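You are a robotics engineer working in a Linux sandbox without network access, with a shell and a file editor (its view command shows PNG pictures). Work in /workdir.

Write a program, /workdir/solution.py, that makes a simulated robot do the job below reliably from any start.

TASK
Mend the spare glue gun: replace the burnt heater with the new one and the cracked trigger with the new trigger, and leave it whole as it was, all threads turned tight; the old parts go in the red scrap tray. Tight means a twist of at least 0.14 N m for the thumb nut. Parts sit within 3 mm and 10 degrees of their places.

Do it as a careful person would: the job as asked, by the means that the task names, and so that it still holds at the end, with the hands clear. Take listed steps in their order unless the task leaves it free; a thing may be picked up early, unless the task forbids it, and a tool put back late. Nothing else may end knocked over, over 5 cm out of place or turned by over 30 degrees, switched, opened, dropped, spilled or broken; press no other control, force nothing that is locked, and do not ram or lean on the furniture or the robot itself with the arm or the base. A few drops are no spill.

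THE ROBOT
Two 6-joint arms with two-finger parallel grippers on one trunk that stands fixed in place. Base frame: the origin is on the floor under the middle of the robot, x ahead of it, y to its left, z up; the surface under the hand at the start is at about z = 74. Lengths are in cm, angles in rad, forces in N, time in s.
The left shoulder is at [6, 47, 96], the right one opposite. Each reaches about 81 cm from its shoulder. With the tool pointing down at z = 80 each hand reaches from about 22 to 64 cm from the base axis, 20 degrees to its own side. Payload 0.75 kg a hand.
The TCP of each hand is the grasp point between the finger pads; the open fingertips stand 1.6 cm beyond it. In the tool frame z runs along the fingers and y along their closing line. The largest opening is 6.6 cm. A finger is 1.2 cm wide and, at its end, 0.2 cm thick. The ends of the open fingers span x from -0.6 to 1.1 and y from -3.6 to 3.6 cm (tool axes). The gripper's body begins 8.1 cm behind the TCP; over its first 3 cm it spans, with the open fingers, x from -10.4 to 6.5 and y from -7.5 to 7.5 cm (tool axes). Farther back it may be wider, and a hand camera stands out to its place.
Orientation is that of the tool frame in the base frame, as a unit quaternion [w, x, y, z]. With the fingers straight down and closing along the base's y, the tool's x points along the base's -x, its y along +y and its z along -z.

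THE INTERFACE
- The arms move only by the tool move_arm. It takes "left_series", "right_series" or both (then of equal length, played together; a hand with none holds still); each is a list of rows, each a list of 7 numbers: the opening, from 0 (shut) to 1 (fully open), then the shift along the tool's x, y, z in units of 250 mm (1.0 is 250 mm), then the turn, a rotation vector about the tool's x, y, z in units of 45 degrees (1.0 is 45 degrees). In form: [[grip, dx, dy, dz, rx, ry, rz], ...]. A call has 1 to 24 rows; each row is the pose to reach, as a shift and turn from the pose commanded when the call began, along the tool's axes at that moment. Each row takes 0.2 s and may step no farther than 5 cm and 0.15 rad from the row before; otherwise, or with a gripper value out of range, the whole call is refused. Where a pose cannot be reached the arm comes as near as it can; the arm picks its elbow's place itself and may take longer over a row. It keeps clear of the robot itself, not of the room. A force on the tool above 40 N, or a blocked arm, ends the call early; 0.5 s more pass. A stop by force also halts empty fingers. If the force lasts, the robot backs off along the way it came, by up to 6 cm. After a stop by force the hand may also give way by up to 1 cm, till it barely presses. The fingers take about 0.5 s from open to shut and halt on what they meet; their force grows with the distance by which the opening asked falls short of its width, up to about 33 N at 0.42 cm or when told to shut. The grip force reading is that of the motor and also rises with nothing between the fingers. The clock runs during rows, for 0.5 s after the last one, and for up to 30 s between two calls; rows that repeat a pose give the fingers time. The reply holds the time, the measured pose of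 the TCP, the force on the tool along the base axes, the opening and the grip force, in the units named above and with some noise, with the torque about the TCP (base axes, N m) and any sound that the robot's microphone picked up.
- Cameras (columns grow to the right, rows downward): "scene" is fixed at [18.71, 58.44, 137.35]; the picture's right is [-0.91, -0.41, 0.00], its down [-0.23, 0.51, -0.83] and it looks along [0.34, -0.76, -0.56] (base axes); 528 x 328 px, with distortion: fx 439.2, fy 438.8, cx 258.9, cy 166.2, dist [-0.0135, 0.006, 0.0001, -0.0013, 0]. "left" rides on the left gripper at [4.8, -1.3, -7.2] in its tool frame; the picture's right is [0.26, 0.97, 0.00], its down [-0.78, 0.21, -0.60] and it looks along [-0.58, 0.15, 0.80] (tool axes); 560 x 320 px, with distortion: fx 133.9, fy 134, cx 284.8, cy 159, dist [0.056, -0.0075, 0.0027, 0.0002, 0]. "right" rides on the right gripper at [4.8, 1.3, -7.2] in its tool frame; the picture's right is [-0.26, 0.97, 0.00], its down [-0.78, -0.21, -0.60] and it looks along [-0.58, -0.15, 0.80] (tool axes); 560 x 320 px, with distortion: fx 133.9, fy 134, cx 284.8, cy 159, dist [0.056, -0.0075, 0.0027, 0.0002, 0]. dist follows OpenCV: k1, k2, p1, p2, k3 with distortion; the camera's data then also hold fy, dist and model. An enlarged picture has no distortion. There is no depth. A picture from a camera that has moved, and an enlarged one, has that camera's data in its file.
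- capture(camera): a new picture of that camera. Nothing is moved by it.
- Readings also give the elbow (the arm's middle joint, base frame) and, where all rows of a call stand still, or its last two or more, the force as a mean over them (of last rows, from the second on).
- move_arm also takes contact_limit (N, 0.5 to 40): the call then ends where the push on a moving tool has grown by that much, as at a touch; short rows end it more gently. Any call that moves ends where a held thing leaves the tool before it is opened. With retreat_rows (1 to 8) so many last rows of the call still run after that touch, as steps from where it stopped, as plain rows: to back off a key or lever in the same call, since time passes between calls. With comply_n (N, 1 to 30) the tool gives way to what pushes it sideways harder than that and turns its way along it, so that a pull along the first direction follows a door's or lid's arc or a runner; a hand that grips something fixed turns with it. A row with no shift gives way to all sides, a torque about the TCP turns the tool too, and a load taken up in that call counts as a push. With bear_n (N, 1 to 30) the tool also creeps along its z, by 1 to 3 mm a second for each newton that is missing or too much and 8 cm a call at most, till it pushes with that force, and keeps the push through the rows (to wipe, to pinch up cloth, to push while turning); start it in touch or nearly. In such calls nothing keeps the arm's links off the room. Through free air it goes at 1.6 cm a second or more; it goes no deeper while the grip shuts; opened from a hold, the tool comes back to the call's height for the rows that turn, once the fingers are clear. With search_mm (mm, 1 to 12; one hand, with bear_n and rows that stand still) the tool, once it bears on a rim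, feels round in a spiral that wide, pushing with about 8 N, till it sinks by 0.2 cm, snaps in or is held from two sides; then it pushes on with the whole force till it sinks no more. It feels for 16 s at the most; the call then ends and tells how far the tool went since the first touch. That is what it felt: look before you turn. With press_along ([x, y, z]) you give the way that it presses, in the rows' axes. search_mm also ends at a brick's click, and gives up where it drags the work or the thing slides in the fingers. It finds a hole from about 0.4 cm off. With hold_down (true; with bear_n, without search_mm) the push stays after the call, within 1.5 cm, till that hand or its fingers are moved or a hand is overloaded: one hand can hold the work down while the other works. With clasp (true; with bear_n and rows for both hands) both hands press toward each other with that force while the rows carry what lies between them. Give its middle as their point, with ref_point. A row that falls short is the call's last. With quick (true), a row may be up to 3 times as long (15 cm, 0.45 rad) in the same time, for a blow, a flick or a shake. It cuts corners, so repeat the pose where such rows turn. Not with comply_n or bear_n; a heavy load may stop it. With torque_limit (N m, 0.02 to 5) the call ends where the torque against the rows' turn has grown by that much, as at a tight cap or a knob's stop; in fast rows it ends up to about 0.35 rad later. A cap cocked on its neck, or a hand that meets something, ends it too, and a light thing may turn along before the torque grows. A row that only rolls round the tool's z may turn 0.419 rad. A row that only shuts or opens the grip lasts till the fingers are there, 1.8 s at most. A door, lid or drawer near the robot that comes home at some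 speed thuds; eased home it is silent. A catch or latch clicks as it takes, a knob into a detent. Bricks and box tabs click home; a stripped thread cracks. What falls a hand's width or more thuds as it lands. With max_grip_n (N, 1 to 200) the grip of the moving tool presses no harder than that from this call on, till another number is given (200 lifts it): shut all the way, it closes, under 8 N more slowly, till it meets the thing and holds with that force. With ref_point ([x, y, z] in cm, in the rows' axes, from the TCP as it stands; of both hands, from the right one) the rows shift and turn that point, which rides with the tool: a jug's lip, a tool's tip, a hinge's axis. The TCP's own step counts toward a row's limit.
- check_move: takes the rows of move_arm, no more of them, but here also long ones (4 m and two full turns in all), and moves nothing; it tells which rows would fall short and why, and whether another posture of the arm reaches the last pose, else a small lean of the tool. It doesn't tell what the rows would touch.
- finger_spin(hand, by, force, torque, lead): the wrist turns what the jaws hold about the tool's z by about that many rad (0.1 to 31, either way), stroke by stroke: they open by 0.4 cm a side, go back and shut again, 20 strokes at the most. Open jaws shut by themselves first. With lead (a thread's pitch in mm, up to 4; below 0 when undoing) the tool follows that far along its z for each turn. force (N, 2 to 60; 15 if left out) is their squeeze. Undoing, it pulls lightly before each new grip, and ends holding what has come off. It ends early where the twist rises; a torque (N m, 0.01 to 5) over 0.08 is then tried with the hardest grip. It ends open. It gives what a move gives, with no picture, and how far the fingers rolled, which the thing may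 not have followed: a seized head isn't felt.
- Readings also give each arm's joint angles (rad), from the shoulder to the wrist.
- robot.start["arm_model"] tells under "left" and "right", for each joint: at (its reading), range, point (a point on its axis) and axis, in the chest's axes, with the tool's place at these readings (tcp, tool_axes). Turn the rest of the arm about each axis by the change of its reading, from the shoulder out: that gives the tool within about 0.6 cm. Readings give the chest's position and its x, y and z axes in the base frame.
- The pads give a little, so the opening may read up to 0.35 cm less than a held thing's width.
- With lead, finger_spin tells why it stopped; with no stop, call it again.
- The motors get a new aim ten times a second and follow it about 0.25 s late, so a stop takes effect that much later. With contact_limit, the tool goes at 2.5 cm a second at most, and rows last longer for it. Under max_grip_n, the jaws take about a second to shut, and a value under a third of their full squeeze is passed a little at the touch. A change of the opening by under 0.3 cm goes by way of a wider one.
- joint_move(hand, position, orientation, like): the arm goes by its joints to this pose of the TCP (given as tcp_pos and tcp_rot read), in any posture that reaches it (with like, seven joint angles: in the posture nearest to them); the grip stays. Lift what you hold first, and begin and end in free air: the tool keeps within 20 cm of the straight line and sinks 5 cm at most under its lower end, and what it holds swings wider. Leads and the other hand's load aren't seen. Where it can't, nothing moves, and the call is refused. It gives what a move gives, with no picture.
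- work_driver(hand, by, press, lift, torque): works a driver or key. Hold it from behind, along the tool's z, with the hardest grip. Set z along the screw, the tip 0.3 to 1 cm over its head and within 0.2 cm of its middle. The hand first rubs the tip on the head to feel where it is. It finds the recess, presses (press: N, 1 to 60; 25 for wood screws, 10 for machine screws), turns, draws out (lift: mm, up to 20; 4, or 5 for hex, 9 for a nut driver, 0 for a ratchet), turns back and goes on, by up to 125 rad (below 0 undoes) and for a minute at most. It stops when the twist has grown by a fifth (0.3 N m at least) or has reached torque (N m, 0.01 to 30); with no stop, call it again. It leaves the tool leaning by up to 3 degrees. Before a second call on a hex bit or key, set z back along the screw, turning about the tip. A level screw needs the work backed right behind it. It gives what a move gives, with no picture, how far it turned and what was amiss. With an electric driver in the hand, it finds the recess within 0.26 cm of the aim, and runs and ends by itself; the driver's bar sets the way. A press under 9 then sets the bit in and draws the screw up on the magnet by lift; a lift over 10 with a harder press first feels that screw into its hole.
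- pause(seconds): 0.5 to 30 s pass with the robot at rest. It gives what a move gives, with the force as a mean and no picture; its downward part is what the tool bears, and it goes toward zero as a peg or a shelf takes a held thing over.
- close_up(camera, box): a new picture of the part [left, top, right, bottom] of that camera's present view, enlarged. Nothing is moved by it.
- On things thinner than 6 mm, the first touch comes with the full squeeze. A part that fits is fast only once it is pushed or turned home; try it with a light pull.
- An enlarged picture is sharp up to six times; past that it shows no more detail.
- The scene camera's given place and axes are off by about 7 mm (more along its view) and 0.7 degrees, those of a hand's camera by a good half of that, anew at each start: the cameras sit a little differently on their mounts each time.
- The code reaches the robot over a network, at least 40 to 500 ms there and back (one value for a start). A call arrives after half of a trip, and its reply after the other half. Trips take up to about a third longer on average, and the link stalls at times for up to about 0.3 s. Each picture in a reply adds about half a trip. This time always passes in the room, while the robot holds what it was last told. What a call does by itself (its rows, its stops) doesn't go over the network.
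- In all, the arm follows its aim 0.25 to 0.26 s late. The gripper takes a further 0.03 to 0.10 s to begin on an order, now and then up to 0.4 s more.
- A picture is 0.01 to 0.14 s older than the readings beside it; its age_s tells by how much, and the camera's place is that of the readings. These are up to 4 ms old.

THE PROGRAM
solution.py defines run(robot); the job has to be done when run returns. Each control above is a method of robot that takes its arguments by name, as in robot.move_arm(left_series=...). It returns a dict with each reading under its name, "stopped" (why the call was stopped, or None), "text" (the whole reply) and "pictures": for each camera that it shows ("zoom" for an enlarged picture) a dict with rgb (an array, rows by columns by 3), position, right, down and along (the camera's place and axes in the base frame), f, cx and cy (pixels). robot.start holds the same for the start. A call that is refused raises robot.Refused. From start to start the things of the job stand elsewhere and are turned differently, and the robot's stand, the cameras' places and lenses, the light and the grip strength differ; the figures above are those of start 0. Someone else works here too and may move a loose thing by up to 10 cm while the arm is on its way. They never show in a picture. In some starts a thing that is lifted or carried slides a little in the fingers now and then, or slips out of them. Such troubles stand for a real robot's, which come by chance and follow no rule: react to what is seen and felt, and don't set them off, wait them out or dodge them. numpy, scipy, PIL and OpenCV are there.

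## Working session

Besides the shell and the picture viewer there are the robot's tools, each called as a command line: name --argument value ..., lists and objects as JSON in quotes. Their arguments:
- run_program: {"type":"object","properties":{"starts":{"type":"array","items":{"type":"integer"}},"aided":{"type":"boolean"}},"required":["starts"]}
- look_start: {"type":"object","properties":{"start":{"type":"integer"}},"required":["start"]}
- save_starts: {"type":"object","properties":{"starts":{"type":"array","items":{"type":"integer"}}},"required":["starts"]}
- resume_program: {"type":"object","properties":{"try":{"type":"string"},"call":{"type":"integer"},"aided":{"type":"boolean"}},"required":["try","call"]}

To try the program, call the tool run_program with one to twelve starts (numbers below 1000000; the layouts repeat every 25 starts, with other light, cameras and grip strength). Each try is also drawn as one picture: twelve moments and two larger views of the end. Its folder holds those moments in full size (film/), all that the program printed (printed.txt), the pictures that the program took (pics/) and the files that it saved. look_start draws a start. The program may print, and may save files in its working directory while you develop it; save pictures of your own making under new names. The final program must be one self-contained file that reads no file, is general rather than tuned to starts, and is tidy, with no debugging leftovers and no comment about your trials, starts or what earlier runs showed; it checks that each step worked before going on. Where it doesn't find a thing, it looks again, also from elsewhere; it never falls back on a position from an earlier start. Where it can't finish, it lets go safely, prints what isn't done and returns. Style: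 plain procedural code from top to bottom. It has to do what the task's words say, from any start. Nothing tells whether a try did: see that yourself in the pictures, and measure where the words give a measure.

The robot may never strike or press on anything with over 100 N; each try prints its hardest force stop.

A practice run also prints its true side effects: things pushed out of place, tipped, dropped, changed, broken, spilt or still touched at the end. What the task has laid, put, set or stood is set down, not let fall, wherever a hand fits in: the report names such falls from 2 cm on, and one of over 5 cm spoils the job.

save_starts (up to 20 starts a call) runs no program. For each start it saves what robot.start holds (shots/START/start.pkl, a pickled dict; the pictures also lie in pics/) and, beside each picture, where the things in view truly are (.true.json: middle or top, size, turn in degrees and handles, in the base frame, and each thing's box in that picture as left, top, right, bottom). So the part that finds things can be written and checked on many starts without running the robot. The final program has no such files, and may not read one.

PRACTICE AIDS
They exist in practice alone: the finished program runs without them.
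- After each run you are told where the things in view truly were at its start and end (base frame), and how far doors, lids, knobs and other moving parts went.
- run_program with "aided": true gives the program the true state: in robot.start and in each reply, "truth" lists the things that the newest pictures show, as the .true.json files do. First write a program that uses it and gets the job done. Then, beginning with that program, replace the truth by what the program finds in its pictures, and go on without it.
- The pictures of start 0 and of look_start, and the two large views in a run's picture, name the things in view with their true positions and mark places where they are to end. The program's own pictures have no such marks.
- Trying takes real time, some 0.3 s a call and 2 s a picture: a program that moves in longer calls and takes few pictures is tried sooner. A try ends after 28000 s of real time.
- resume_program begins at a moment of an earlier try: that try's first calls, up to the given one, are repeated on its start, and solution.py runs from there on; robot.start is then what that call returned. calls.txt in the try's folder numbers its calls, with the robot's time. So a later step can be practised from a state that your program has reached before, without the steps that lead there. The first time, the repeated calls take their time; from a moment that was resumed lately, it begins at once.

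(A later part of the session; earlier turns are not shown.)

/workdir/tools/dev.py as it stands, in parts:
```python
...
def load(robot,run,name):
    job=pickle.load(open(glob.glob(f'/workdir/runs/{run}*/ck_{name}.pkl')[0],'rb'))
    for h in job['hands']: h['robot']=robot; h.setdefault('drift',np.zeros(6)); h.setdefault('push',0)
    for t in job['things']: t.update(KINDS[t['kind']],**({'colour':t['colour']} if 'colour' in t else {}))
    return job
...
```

View /workdir/runs/023_start0/film.png

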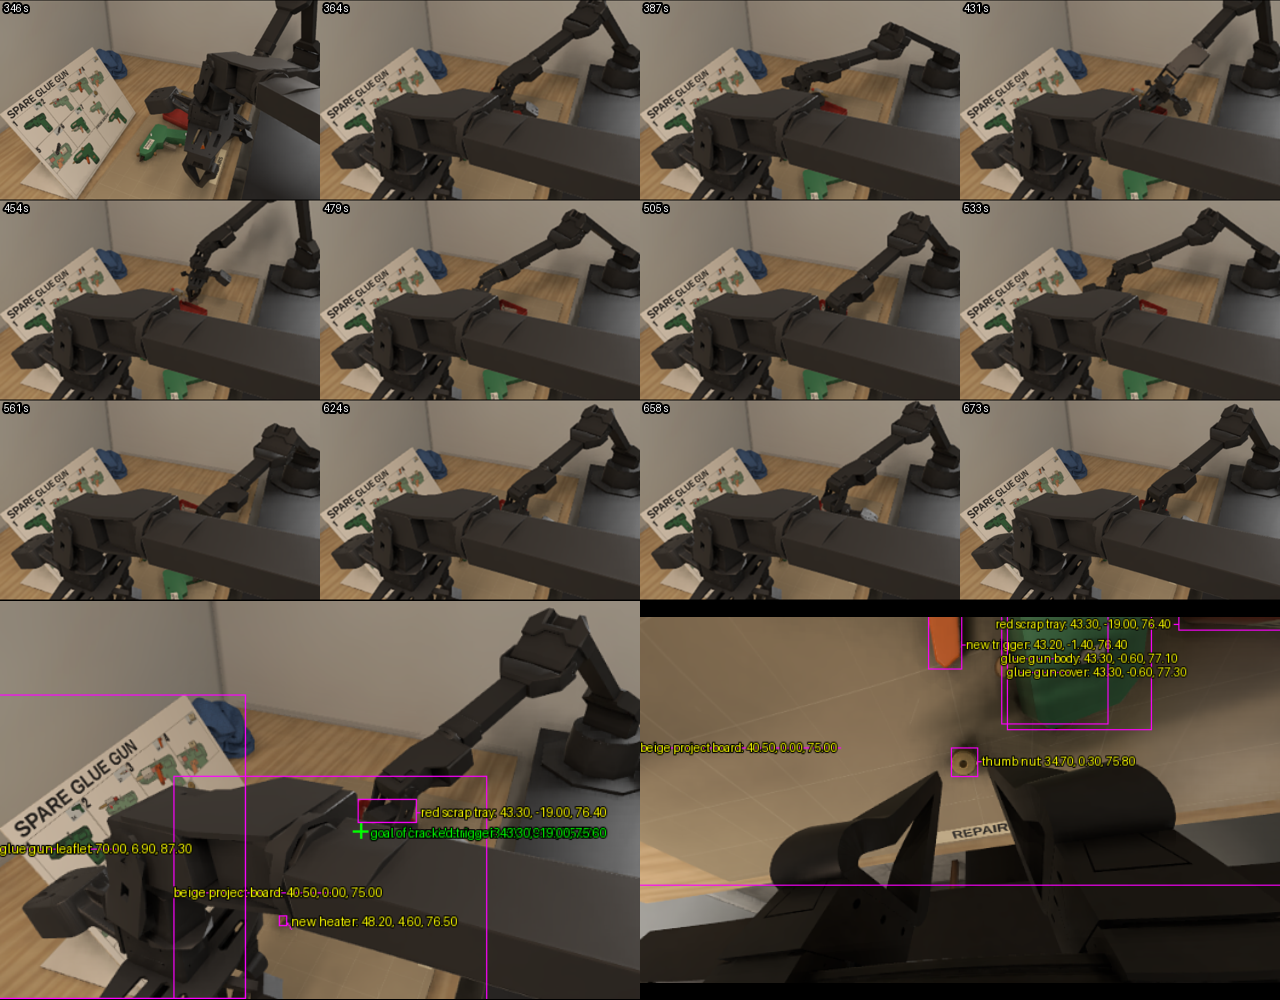

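```bash
cd /workdir && cat tools/ba.py tools/mont.py tools/m_parts.py; python3 -c "
import pickle
P=pickle.load(open('runs/023_start0/pics.pkl','rb'))
for k,p in enumerate(P): print(k,p['tool'][:3,3].round(1),p['opening'],p['f'],end=' | ')
"
```

```text
"""development: bundle adjustment of shape parameters"""
import sys,pickle,glob,json
sys.path.insert(0,'/workdir/tools')
exec(open('/workdir/src/a_geom.py').read()); exec(open('/workdir/src/b_fit.py').read())
from mont import mont
def q2R(q): return Rotation.from_quat([q[1],q[2],q[3],q[0]]).as_matrix()
def camT(p):
    R=np.array([p['right'],p['down'],p['along']],float).T
    u,_,v=np.linalg.svd(R); return pose(p['position'],u@v)
def toolT(r,h): return pose(r[h+'_tcp_pos'],q2R(r[h+'_tcp_rot']))
def dT(x): return pose(x[:3],rot(x[3:6]))
def draw(pic,items,scale=2,blockers=(),gamma=.7,crop=None,spacing=4):
    im=(255*(pic['rgb'][:,:,::-1]/255.)**gamma).astype('u1')
    im=cv2.resize(im,None,fx=scale,fy=scale,interpolation=cv2.INTER_CUBIC)
    cols=[(255,0,255),(255,255,0),(0,255,255),(0,0,255),(255,128,0),(255,255,255)]
    for k,(sh,M) in enumerate(items):
        bl=list(blockers)+[apply(m,s['tris']) for j,(s,m) in enumerate(items) if j!=k]
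        if not len(sh['edges']): continue
        i,s=edge_samples(pic,sh,M,bl,spacing)
        uv=pixels(pic,apply(M,edge_points(sh,i,s)[0]))
        for u,v in (uv+.5)*scale-.5: cv2.circle(im,(int(round(u*16)),int(round(v*16))),12,cols[k%6],-1,cv2.LINE_AA,4)
    if crop: im=im[int(crop[1]*scale):int(crop[3]*scale),int(crop[0]*scale):int(crop[2]*scale)]
    return im
def adjust(build,par,free,views,poses,schedule=((14,5),(8,3),(5,1.5),(3,1),(3,.8)),prior=None,psig=.15,verbose=True,spacing=5):
    """build(par)->dict of shapes; views: list of (pic,[(shape name, fn(poses)->M, [pose keys])]); poses: dict key->4x4 (right perturbed)
    prior: dict key->(M0,sigmas)"""
    idx=[(k,j) for k in free for j in range(np.size(par[k]))]
    par={k:np.array(v,float) for k,v in par.items()}; par0={k:v.copy() for k,v in par.items()}
    keys=list(poses); n=len(idx)+6*len(keys); prior=prior or {}
    for reach,width in schedule:
        S=build(par); obs=[]
        dS=[]
        for k,j in idx:
            q={a:b.copy() for a,b in par.items()}; q[k].reshape(-1)[j]+=1e-4; dS.append(build(q))
        for pic,items in views:
            Ms=[fn(poses) for _,fn,_ in items]
            for a,(name,fn,pk) in enumerate(items):
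                sh=S[name] if isinstance(name,str) else name
                if not len(sh['edges']) or pk is None: continue
                bl=[apply(Ms[b],(S[it[0]] if isinstance(it[0],str) else it[0])['tris']) for b,it in enumerate(items) if b!=a]
                i,s=edge_samples(pic,sh,Ms[a],bl,spacing)
                if len(i)<3: continue
                P,al=edge_points(sh,i,s); uv,nr=edge_normals(pic,Ms[a],P,al)
                pl,w=edge_peaks(pic,uv,nr,reach)
                J=np.zeros((len(i),n))
                if isinstance(name,str):
                  for c,d in enumerate(dS):
                    Pd=edge_points(d[name],i,s)[0]
                    if np.any(Pd!=P): J[:,c]=((pixels(pic,apply(Ms[a],Pd))-uv)*nr).sum(1)/1e-4
                for key in pk:
                    for j in range(6):
                        q=dict(poses); q[key]=poses[key]@dT(np.eye(6)[j]*1e-5)
                        J[:,len(idx)+6*keys.index(key)+j]=((pixels(pic,apply(fn(q),P))-uv)*nr).sum(1)/1e-5
                obs.append((J,pl,w))
        J=np.vstack([o[0] for o in obs]); pl=np.vstack([o[1] for o in obs]); w=np.vstack([o[2] for o in obs])
        x=np.zeros(n); H0=np.zeros(n); x0=np.zeros(n)
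        for c,(k,j) in enumerate(idx): H0[c]=1/psig**2; x0[c]=par0[k].reshape(-1)[j]-par[k].reshape(-1)[j]
        for c,key in enumerate(keys):
            sl=slice(len(idx)+6*c,len(idx)+6*c+6)
            if key in prior:
                M0,sg=prior[key]; D=inv(poses[key])@M0; x0[sl]=np.r_[D[:3,3],rotvec(D)]; H0[sl]=1/np.array(sg)**2
            else: H0[sl]=[1,1,1,100,100,100]
        for it in range(8):
            m,v=nearest_peak(pl,w,J@x,width*(1.6 if it<3 else 1))
            W=v/width**2/2; H=J.T@(J*W[:,None])+np.diag(H0)
            x+=np.linalg.solve(H,J.T@(W*m)+H0*(x0-x))
        for c,(k,j) in enumerate(idx): par[k].reshape(-1)[j]+=x[c]
        for c,key in enumerate(keys): poses[key]=poses[key]@dT(x[len(idx)+6*c:][:6])
        if verbose: print('reach',reach,'n',len(m),'vote %.2f'%v.mean(),'rms %.2f'%np.sqrt((v*m*m).sum()/v.sum()))
    sd=np.sqrt(np.diag(inv(H))); sds={}
    for c,(k,j) in enumerate(idx): sds.setdefault(k,[]).append(sd[c])
    if verbose:
        for k in free: print(f"  {k}={np.round(par[k],3).tolist()}, #sd {np.max(sds[k]):.3f}")
    return par,poses
def ortho(p,M,z,x0,x1,y0,y1,ppc=50,grid=True,gamma=.75):
    """M: frame in camera axes"""
    xs=x0+(np.arange(int((x1-x0)*ppc))+.5)/ppc; ys=y1-(np.arange(int((y1-y0)*ppc))+.5)/ppc
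    X,Y=np.meshgrid(xs,ys); uv=pixels(p,apply(M,np.stack([X,Y,X*0+z],-1)))
    im=cv2.remap(np.ascontiguousarray(p['rgb'][:,:,::-1]),uv[...,0].astype('f4'),uv[...,1].astype('f4'),cv2.INTER_CUBIC)
    im=(255*(im/255.)**gamma).astype('u1')
    if grid:
        for x in range(int(np.ceil(x0)),int(np.floor(x1))+1):
            u=int((x-x0)*ppc); cv2.putText(im,str(x),(u-4,10),0,.35,(255,255,0),1)
            for y in range(int(np.ceil(y0)),int(np.floor(y1))+1): cv2.drawMarker(im,(u,int((y1-y)*ppc)),(255,255,0),0,5,1)
        for y in range(int(np.ceil(y0)),int(np.floor(y1))+1): cv2.putText(im,str(y),(0,int((y1-y)*ppc)+3),0,.35,(255,255,0),1)
    return im
def back(p,M,uv,axis,val):
    """pixel onto the plane axis=val of frame M (in camera axes)"""
    C=inv(M); d=C[:3,:3]@[(uv[0]-p['cx'])/p['f'],(uv[1]-p['cy'])/p['f'],1]
    return C[:3,3]+d*(val-C[axis,3])/d[axis]
def tri(obs):
    A=np.zeros((3,3));b=np.zeros(3)
    for p,M,uv in obs:
        C=inv(M); d=unit(C[:3,:3]@[(uv[0]-p['cx'])/p['f'],(uv[1]-p['cy'])/p['f'],1]); Q=np.eye(3)-np.outer(d,d); A+=Q;b+=Q@C[:3,3]
    return np.linalg.solve(A,b)
np.set_printoptions(suppress=True,precision=3,linewidth=170)
import cv2,glob,numpy as np,sys
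def mont(ims,cols,out,size=None):
    ims=[cv2.imread(x) if isinstance(x,str) else x for x in ims]
    size=size or (ims[0].shape[1],ims[0].shape[0])
    ims=[cv2.resize(x,size,interpolation=cv2.INTER_AREA if x.shape[1]>size[0] else cv2.INTER_CUBIC) for x in ims]
    while len(ims)%cols: ims.append(ims[0]*0)
    cv2.imwrite(out,np.vstack([np.hstack(ims[i:i+cols]) for i in range(0,len(ims),cols)]))
if __name__=='__main__':
    mont(sys.argv[2:],int(sys.argv[1]),'/workdir/view/a.png')
exec(open('/workdir/tools/dev.py').read())
P=pickle.load(open('/workdir/runs/017_start0/pics.pkl','rb'))
def setup(pics,items,poses,sig=(.04,.04,.04,.003,.003,.003)):
    views=[];prior={}
    for k,p in enumerate(pics):
        key=('c',k); poses[key]=p['pose'].copy(); prior[key]=(p['pose'].copy(),sig)
        its=[(n,(lambda Q,key=key,o=o:inv(Q[key])@Q[o]),[key,o]) for n,o in items]
        its.append(({'edges':np.zeros((0,13)),'tris':p['fingers']},lambda Q:np.eye(4),None))
        views.append((p,its))
    return views,prior
def drawall(views,S,poses,ks,out='a',cols=3,scale=1):
    mont([draw(p,[(S[n] if isinstance(n,str) else n,fn(poses)) for n,fn,_ in it],scale) for p,it in [views[k] for k in ks]],cols,f'/workdir/view/{out}.png')
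def stadium(a,b,r,n=8):
    a,b=np.array(a,float),np.array(b,float); t=np.arctan2(*(b-a)[::-1])
    s=t+np.linspace(-np.pi/2,np.pi/2,n+1)
    return np.vstack([b+r*np.c_[np.cos(s),np.sin(s)],a-r*np.c_[np.cos(s),np.sin(s)]])
def trigger(q):
    R,h,r=q['hub']; zb,ch=q['bz']; ra,za=q['arm']; r0,z1,r1,z2=q['pin']; x,y=q['at']
    b=q['blade']
    return join(lathe([(R,0),(R,h)],n=32),mark(ring(r),h),prism(b,q['b0'],zb),prism(stadium((0,0),(x,y),ra),0,za),lathe([(r0,za),(r0,z1),(r1,z2)],x,y,n=16,skip=(0,1)))
def heater(q):
    L,w,h=q['block']; rn,x1,r2,x2=q['nozzle']; rs,xs=q['sleeve']
    X=pose((0,0,h/2),rot([0,np.pi/2,0]))
    return join(prism(rect(-L/2,L/2,-w/2,w/2),0,h),moved(lathe([(r2,x2),(rn,x1),(rn,-L/2)],skip=(1,)),X),moved(lathe([(rs,L/2),(rs,xs)]),X))
if __name__=='__main__':
    T=[p for p in P if p.get('tag')=='trigger']
    b=(np.array([(-.6,.8),(.85,.5),(2.1,4.45),(1.85,4.85),(.95,4.75)])@rot([0,0,np.radians(-169)])[:2,:2].T)
    par=dict(hub=[.82,1.5,.32],bz=[1.5,.1],b0=0,arm=[.45,1.2],pin=[.24,1.7,.1,2.0],at=[1.72,.3],blade=b)
    build=lambda q:dict(t=trigger(q))
    poses={'t':flat(32.7,-4.65,74.99,169)}
    views,prior=setup(T,[('t','t')],poses)
    prior['t']=(poses['t'].copy(),[1,1,.2,.005,.005,.05])
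    par,poses=adjust(build,par,[],views,poses,prior=prior,schedule=((14,5),(8,3)))
    par,poses=adjust(build,par,['hub','bz','arm','pin','at','blade'],views,poses,prior=prior,schedule=((14,5),(8,3),(5,1.5),(3,1),(3,1)))
    print(ps(poses['t']))
    drawall(views,build(par),poses,range(8),'a')
    T=[p for p in P if p.get('tag')=='heater']
    par=dict(block=[3.6,2,2],nozzle=[.47,-4.7,.12,-5.9],sleeve=[.7,3.5])
    build=lambda q:dict(t=heater(q))
    g=flat(50.8,-33.4,74.99,-21)@pose((1.2,0,0))
    g,s=fit([T[6]],heater(par),g,(.5,.5,.3,1,1,5),1.5,10); print(s)
    poses={'t':g}
    views,prior=setup(T,[('t','t')],poses)
    prior['t']=(poses['t'].copy(),[1,1,.2,.01,.01,.05])
    par,poses=adjust(build,par,[],views,poses,prior=prior,schedule=((14,5),(8,3)))
    par,poses=adjust(build,par,['nozzle','sleeve','block'],views,poses,prior=prior,schedule=((14,5),(8,3),(5,1.5),(3,1),(3,1)))
    print(ps(poses['t']))
    drawall(views,build(par),poses,range(8),'b')
0 [42.5 -5.6 80.5] 5.61 235.7 | 1 [31.8  7.3 81.5] 4.26 220.3 | 2 [32.5  7.3 79.5] 5.54 235.7 | 3 [47.4 -4.4 80.6] 2.33 290.4 | 4 [ 52.8 -10.5  81.3] 1.0 740.5 | 5 [ 53.1 -10.6  78.7] 2.44 755.4 | 6 [48.6  1.7 79.8] 3.32 305.3 | 7 [ 41.7 -14.7  82.4] 1.93 345.7 | 8 [ 41.7 -14.7  82.4] 1.93 264.0 | 9 [ 41.8 -14.9  80.4] 3.34 433.0 | 10 [43.  -1.4 80. ] 2.72 274.7 | 11 [ 42.3 -23.2  81.8] 1.44 464.1 | 12 [ 42.3 -23.2  81.8] 1.44 294.4 | 13 [ 42.4 -22.6  80.5] 2.7 568.3 | 14 [ 52.4 -34.2  79.2] 3.31 412.7 | 15 [48.4  2.3 81.9] 1.94 308.2 | 16 [48.5  1.7 79.4] 1.94 276.9 | 17 [48.4  1.6 79.4] 1.94 278.5 | 18 [48.5  1.7 80. ] 3.31 315.8 | 19 [33.5 -1.9 79.8] 2.7 569.5 | 20 [43.1 -1.3 81.4] 1.39 289.4 | 21 [42.9 -1.2 79.2] 1.39 259.5 | 22 [43.  -0.9 80.5] 2.7 283.6 | 23 [43.  -0.9 80.5] 2.7 283.7 | 24 [ 53.1 -10.4  78.7] 2.39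 795.2 | 25 [47.2 -4.1 81.3] 1.04 301.2 | 26 [47.6 -4.4 79.8] 1.04 293.4 | 27 [47.8 -4.  81. ] 2.43 293.4 | 28 [32.5  7.6 79.5] 5.53 237.0 | 29 [38.7 -1.5 81.7] 4.28 217.8 | 30 [42.4 -5.7 81.5] 4.28 218.2 | 31 [42.8 -5.6 81. ] 5.56 242.9 | 32 [ 33.2 -10.3  79. ] 3.24 796.1 | 33 [34.5 -0.1 81.2] 1.9 809.9 | 34 [34.9  0.4 79.2] 3.32 803.6 | 35 [34.8 -0.  78.9] 3.32 795.2 | 36 [34.6 -0.  81.5] 1.82 796.1 | 37 [34.9  0.2 79.2] 3.3 809.9 | 38 [34.7  0.  78.9] 3.3 786.9 | 39 [34.6 -0.1 81.6] 1.87 796.1 | 40 [34.8 -0.1 79.2] 3.29 796.1 | 41 [34.9 -0.1 79. ] 3.29 795.2 | 42 [34.7 -0.  81.7] 1.92 796.1 | 43 [34.8 -0.  79.2] 3.34 796.1 | 
```

```bash
cd /workdir && wc -l src/*.py tools/*.py solution.py && cat src/a_geom.py src/b_fit.py
```

```text
   174 src/a_geom.py
   191 src/b_fit.py
    59 src/c_shapes.py
   360 src/d_arm.py
   257 src/e_see.py
   341 src/f_carry.py
    25 src/h_job.py
    96 tools/ba.py
    32 tools/common.py
    72 tools/dev.py
    35 tools/dev0.py
    14 tools/lay.py
    13 tools/lay2.py
    45 tools/m_body.py
    48 tools/m_cover.py
    48 tools/m_parts.py
     9 tools/mont.py
   113 tools/old_job.py
     7 tools/raw.py
    25 tools/sol_020.py
    20 tools/t_search.py
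    29 solution.py
  2013 total
import cv2
import numpy as np
from scipy.optimize import least_squares
from scipy.spatial import cKDTree
from scipy.spatial.transform import Rotation

# ---------------------------------------------------------------- poses (4 x 4 matrices, cm)

inv = np.linalg.inv
norm = np.linalg.norm


def pose(p=(0, 0, 0), R=np.eye(3)):
    M = np.eye(4)
    M[:3, :3], M[:3, 3] = R, p
    return M


def rot(v):
    return cv2.Rodrigues(np.asarray(v, float))[0]


def rotvec(R):
    return Rotation.from_matrix(R[:3, :3]).as_rotvec()


def flat(x=0.0, y=0.0, z=0.0, yaw=0.0):
    """A level pose; yaw is in degrees."""
    return pose((x, y, z), rot([0, 0, np.radians(yaw)]))


def yaw_of(M):
    return np.degrees(np.arctan2(M[1, 0] - M[0, 1], M[0, 0] + M[1, 1]))


def tilt_of(M):
    return np.degrees(np.arccos(np.clip(M[2, 2], -1, 1)))


def wrap(degrees):
    return (degrees + 180) % 360 - 180


def apply(M, points):
    return np.asarray(points, float) @ M[:3, :3].T + M[:3, 3]


def unit(v):
    return v / np.maximum(norm(v, axis=-1, keepdims=True), 1e-12)


def heading(degrees):
    return np.array([np.cos(np.radians(degrees)), np.sin(np.radians(degrees)), 0])


def raised(M, height):
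    return pose((0, 0, height)) @ M


def about(point, R):
    """The turn R about a point."""
    point = np.asarray(point, float)
    return pose(point - R @ point, R)


# ---------------------------------------------------------------- shapes made of edges and faces

def ring(r, x=0.0, y=0.0, n=24):
    a = np.arange(n) * 2 * np.pi / n
    return np.c_[x + r * np.cos(a), y + r * np.sin(a)]


def arc(r, x, y, first, last, n):
    a = np.radians(np.linspace(first, last, n))
    return np.c_[x + r * np.cos(a), y + r * np.sin(a)]


def rect(x0, x1, y0, y1):
    return np.array([[x0, y0], [x1, y0], [x1, y1], [x0, y1]], float)


def level(outline, z):
    return np.c_[np.asarray(outline, float), np.full(len(outline), float(z))]


def cross2(a, b):
    return a[..., 0] * b[..., 1] - a[..., 1] * b[..., 0]


def triangles_of(outline):
    """Index triples that tile an anticlockwise outline."""
    left, out = list(range(len(outline))), []
    while len(left) > 3:
        for k in range(len(left)):
            ear = [left[k - 1], left[k], left[(k + 1) % len(left)]]
            t, rest = outline[ear], outline[[i for i in left if i not in ear]]
            inside = np.all([cross2(t[(j + 1) % 3] - t[j], rest - t[j]) > 1e-9 for j in range(3)], 0)
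            if cross2(t[1] - t[0], t[2] - t[1]) >= 0 and not inside.any():
                break
        out.append(ear)
        left.pop(k)
    return out + [left]


def loft(*levels, skip=()):
    """A solid through anticlockwise outlines, lowest first. The outlines in skip give no edges.

    An edge row holds both ends, the normals of its two faces and whether it is sharp;
    an edge that is not sharp shows only where it lies on the silhouette."""
    P = np.array(levels, float)
    Q = np.roll(P, -1, 1)
    n = P.shape[1]
    side = unit(np.cross(Q[1:] - P[:-1], P[1:] - Q[:-1]))
    faces = np.concatenate([np.tile([0, 0, -1.0], (1, n, 1)), side, np.tile([0, 0, 1.0], (1, n, 1))])
    keep = [k for k in range(len(P)) if k not in skip]
    rims = np.concatenate([P, Q, faces[:-1], faces[1:]], 2)[keep].reshape(-1, 12)
    ribs = np.concatenate([P[:-1], P[1:], np.roll(side, 1, 1), side], 2).reshape(-1, 12)
    edges = np.vstack([rims, ribs])
    edges = np.c_[edges, (edges[:, 6:9] * edges[:, 9:12]).sum(1) < 0.8]
    tris = [np.stack([P[:-1], Q[:-1], Q[1:]], 2).reshape(-1, 3, 3), np.stack([P[:-1], Q[1:], P[1:]], 2).reshape(-1, 3, 3),
            P[-1][triangles_of(P[-1, :, :2])], P[0][triangles_of(P[0, :, :2])][:, ::-1]]
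    return {"edges": edges, "tris": np.vstack(tris)}


def prism(outline, z0, z1, skip=()):
    return loft(level(outline, z0), level(outline, z1), skip=skip)


def lathe(profile, x=0.0, y=0.0, n=24, skip=()):
    return loft(*[level(ring(r, x, y, n), z) for r, z in profile], skip=skip)


def wall(line, thickness, height):
    """A wall to the left of an open line."""
    n = unit(np.diff(line, axis=0))[:, ::-1] * [-1, 1]
    a, b = np.vstack([n[:1], n]), np.vstack([n, n[-1:]])
    inner = line + thickness * (a + b) / (1 + (a * b).sum(1, keepdims=True))
    return prism(np.vstack([line, inner[::-1]]), 0, height, skip=(0,))


def mark(outline, z):
    """A closed line on a level face."""
    P = level(outline, z)
    return {"edges": np.c_[P, np.roll(P, -1, 0), np.tile([0, 0, 1, 0, 0, 1, 1], (len(P), 1))], "tris": np.zeros((0, 3, 3))}


def moved(shape, M):
    e, R = shape["edges"], M[:3, :3]
    edges = np.c_[apply(M, e[:, :3]), apply(M, e[:, 3:6]), e[:, 6:9] @ R.T, e[:, 9:12] @ R.T, e[:, 12]]
    tris = apply(M, shape["tris"])
    return {"edges": edges, "tris": tris if np.linalg.det(R) > 0 else tris[:, ::-1]}


def join(*shapes):
    return {key: np.vstack([s[key] for s in shapes]) for key in ("edges", "tris")}


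def bulk(shape):
    """A shape that only hides others."""
    return {"edges": shape["edges"][:0], "tris": shape["tris"]}


def dots_on(shape, spacing):
    """Points all over a shape's faces."""
    points = []
    for a, b, c in shape["tris"]:
        n = int(max(norm(b - a), norm(c - a), norm(c - b)) / spacing) + 1
        u, v = np.array([(i, j) for i in range(n + 1) for j in range(n + 1 - i)]).T[:, :, None] / n
        points.append(a + u * (b - a) + v * (c - a))
    points = np.vstack(points)
    points = points[np.argsort(-points[:, 2], kind="stable")]
    return points[np.unique(np.round(points / spacing), axis=0, return_index=True)[1]]


# ---------------------------------------------------------------- fitting shapes to pictures

def pixels(pic, points):
    """Where points, given in the camera's axes, lie in a picture."""
    depth = np.maximum(points[..., 2], 0.05)
    x, y = points[..., 0] / depth, points[..., 1] / depth
    if "dist" in pic:
        k1, k2, p1, p2, k3 = pic["dist"]
        r = np.minimum(x * x + y * y, 6.0)
        s = 1 + k1 * r + k2 * r * r + k3 * r ** 3
        x, y = x * s + 2 * p1 * x * y + p2 * (r + 2 * x * x), y * s + p1 * (r + 2 * y * y) + 2 * p2 * x * y
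    return np.stack([pic["f"] * x + pic["cx"], pic.get("fy", pic["f"]) * y + pic["cy"]], -1)


def in_picture(pic, uv, margin=3):
    h, w = pic["rgb"].shape[:2]
    return (uv[..., 0] > margin) & (uv[..., 0] < w - 1 - margin) & (uv[..., 1] > margin) & (uv[..., 1] < h - 1 - margin)


def sample(image, uv):
    uv = uv.astype(np.float32)
    return cv2.remap(image, uv[..., 0], uv[..., 1], cv2.INTER_LINEAR, borderMode=cv2.BORDER_REPLICATE)


def tones(pic):
    """The picture as lightness, red against green, and yellow against blue."""
    if "tones" not in pic:
        rgb = cv2.GaussianBlur(pic["rgb"].astype(np.float32), (0, 0), 0.7)
        r, g, b = np.moveaxis(np.sqrt(rgb / 255 + 0.02), 2, 0)
        pic["tones"] = np.dstack([(r + g + b) / 3, 1.5 * (r - g), 0.5 * (r + g) - b])
    return pic["tones"]


def slopes(pic, stride):
    """How the tones change to the right and downward over so many pixels."""
    if ("slopes", stride) not in pic:
        smooth = cv2.GaussianBlur(tones(pic), (0, 0), 0.45 * stride)
        pic["slopes", stride] = [cv2.Sobel(smooth, cv2.CV_32F, *d) * (0.3 * stride) for d in ((1, 0), (0, 1))]
    return pic["slopes", stride]


def hidden(points, tris, slack=0.04):
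    """Which points (camera's axes) lie behind one of the triangles."""
    a, b, c = tris[:, 0], tris[:, 1], tris[:, 2]
    normal = unit(np.cross(b - a, c - a))
    offset = (normal * a).sum(1)
    front = offset < -1e-6
    a, b, c, normal, offset = a[front], b[front], c[front], normal[front], offset[front]
    rays = points.astype(np.float32)
    covered = rays @ normal.T.astype(np.float32) < (offset - slack).astype(np.float32)
    for p, q in ((a, b), (b, c), (c, a)):
        covered &= rays @ unit(np.cross(q, p)).T.astype(np.float32) >= 0
    return covered.any(1)


def edge_samples(pic, shape, M, blockers=(), spacing=5.0):
    """The visible edge points of a shape at pose M (camera's axes), as edge numbers and shares of their lengths."""
    e = moved(shape, M)["edges"]
    middle = (e[:, :3] + e[:, 3:6]) / 2
    f1, f2 = -(e[:, 6:9] * unit(middle)).sum(1), -(e[:, 9:12] * unit(middle)).sum(1)
    shows = np.where(e[:, 12] > 0, np.maximum(f1, f2) > 0.02, f1 * f2 < 0) & (np.minimum(e[:, 2], e[:, 5]) > 0.5)
    length = np.minimum(norm(pixels(pic, e[:, :3]) - pixels(pic, e[:, 3:6]), axis=1), 1500) * shows
    count = np.diff(np.r_[0, np.round(np.cumsum(length) / spacing)]).astype(int)
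    index = np.repeat(np.arange(len(e)), count)
    share = (np.arange(len(index)) - np.repeat(np.cumsum(count) - count, count) + 0.5) / count[index]
    points = e[index, :3] + share[:, None] * (e[index, 3:6] - e[index, :3])
    seen = in_picture(pic, pixels(pic, points))
    index, share, points = index[seen], share[seen], points[seen]
    outward = unit(e[index, 6:9] + e[index, 9:12])
    seen = ~hidden(points + 0.015 * outward, np.vstack([apply(M, shape["tris"]), *blockers]))
    return index[seen], share[seen]


def edge_points(shape, index, share):
    e = shape["edges"][index]
    return e[:, :3] + share[:, None] * (e[:, 3:6] - e[:, :3]), unit(e[:, 3:6] - e[:, :3])


def edge_normals(pic, M, points, along):
    uv = pixels(pic, apply(M, points))
    tangent = unit(pixels(pic, apply(M, points + 0.01 * along)) - uv)
    return uv, tangent[:, ::-1] * [-1, 1]


def edge_strength(pic, uv, normal, reach):
    """How sharply the picture changes across each edge point, at half-pixel steps to either side."""
    steps = np.arange(-2 * reach - 4, 2 * reach + 5) / 2
    line = uv[:, None] + steps[None, :, None] * normal[:, None]
    tangent = normal[:, None, ::-1] * [1, -1]
    profile = sum(sample(tones(pic), line + k * tangent) for k in (-2, -1, 0, 1, 2)) / 5
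    slope = profile[:, 4:] - profile[:, :-4]
    return norm(slope, axis=2) * in_picture(pic, line[:, 2:-2], 1), steps[2:-2]


def edge_peaks(pic, uv, normal, reach, most=4):
    """The places and weights of the strongest picture edges across each edge point."""
    strength, steps = edge_strength(pic, uv, normal, reach)
    before, here, after = strength[:, :-2], strength[:, 1:-1], strength[:, 2:]
    peak = np.where((here > before) & (here >= after) & (before > 0) & (after > 0), here, 0)
    place = steps[1:-1] + 0.25 * (before - after) / np.minimum(before - 2 * here + after, -1e-9)
    best = np.argsort(-peak, 1)[:, :most]
    peak, place = np.take_along_axis(peak, best, 1), np.take_along_axis(place, best, 1)
    weight = np.clip((peak - 0.008) / 0.04, 0, 1)
    return np.where(weight > 0, place, 99.0), weight


def nearest_peak(place, weight, shift, width):
    """For edge points that have shifted: the miss to the likeliest peak, and its robust weight."""
    miss = place - shift[:, None]
    vote = weight * np.exp(-0.5 * (miss / width) ** 2)
    best = vote.argmax(1)
    rows = np.arange(len(best))
    return miss[rows, best], vote[rows, best]


def nudged(M, x):
    return M @ pose(x[:3], rot(x[3:]))


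def slid(pic, M, points, along, span, turn):
    """The level shift and turn of the frame M (camera's axes) that lays the edge points best on picture edges, and how well."""
    centre = points.mean(0)
    scale = pic["f"] / max(apply(M, centre)[2], 1.0)
    stride = max(round(span * scale / 9), 2)
    gx, gy = slopes(pic, stride)
    step = stride / scale
    grid = np.arange(-int(span / step), int(span / step) + 1) * step
    shifts = np.array([(x, y) for x in grid for y in grid])
    size = np.percentile(norm(points - centre, axis=1), 90)
    count = int(min(np.radians(turn) * size / step, 12))
    best = (np.eye(4), -1)
    for angle in np.arange(-count, count + 1) * np.radians(turn) / max(count, 1):
        turned = about(centre, rot([0, 0, angle]))
        uv, normal = edge_normals(pic, M, apply(turned, points), along @ turned[:3, :3].T)
        dx, dy = [(pixels(pic, apply(M @ pose(d) @ turned, points)) - uv) * 10 for d in ((0.1, 0, 0), (0, 0.1, 0))]
        at = uv + shifts[:, :1, None] * dx + shifts[:, 1:, None] * dy
        normal = normal.astype(np.float32)
        across = norm(sample(gx, at) * normal[:, :1] + sample(gy, at) * normal[:, 1:], axis=2)
        score = (across / (across + 0.08) * in_picture(pic, at)).mean(1) * (1 - 0.08 * (shifts ** 2).sum(1) / span ** 2)
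        if score.max() > best[1]:
            best = (pose((*shifts[score.argmax()], 0)) @ turned, score.max())
    return best


def rough_fit(pic, shape, M, span, turn, blockers, most=250):
    """The best pose within a level shift of span (cm) and turn (degrees) of M, and how well it suits."""
    V = inv(pic["pose"])
    points, along = edge_points(shape, *edge_samples(pic, shape, V @ M, blockers))
    if len(points) < 12:
        return M, 0.0
    every = len(points) // most + 1
    shift, score = slid(pic, V, apply(M, points[::every]), along[::every] @ M[:3, :3].T, span, turn)
    return shift @ M, score


def blockers_in(pic, others):
    return [pic["fingers"]] + [apply(inv(pic["pose"]) @ M, shape["tris"]) for shape, M in others]


def fit(pics, shape, guess, spread, span=0.0, turn=0.0, others=(), reach=9):
    """The pose of a shape that suits the pictures best, and how well (0 to 1).

    spread: how far the guess may be off along and about its own axes (cm, degrees).
    span, turn: the range of a first level search. others: (shape, pose) pairs that may hide it."""
    sigma = np.r_[spread[:3], np.radians(spread[3:])]
    views, blockers = [inv(pic["pose"]) for pic in pics], [blockers_in(pic, others) for pic in pics]
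    if span:
        guess = rough_fit(pics[0], shape, guess, span, turn, blockers[0])[0]
    M = guess
    for stage, (reach, width) in enumerate(((reach, 0.4 * reach), (5, 2.0), (3, 1.2), (3, 0.9))):
        if stage in (0, 2):
            seen = [edge_points(shape, *edge_samples(pic, shape, V @ M, b, 4.0)) for pic, V, b in zip(pics, views, blockers)]
            if sum(len(points) for points, _ in seen) < 12:
                return guess, 0.0
        rows = []
        for pic, V, (points, along) in zip(pics, views, seen):
            if len(points):
                uv, normal = edge_normals(pic, V @ M, points, along)
                rates = [((pixels(pic, apply(V @ nudged(M, d), points)) - uv) * normal).sum(1) for d in np.eye(6) * 1e-5]
                rows.append((np.array(rates).T * 1e5, *edge_peaks(pic, uv, normal, reach)))
        J, place, weight = [np.vstack(column) for column in zip(*rows)]
        back = inv(M) @ guess
        back, x = np.r_[back[:3, 3], rotvec(back)], np.zeros(6)
        for k in range(8):
            miss, vote = nearest_peak(place, weight, J @ x, width * (1.6 if k < 3 else 1))
            trust = vote / (4 * width ** 2)
            x += np.linalg.solve(J.T @ (J * trust[:, None]) + np.diag(sigma ** -2), J.T @ (trust * miss) + (back - x) / sigma ** 2)
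        M = nudged(M, x)
    return M, float(vote.mean())
```

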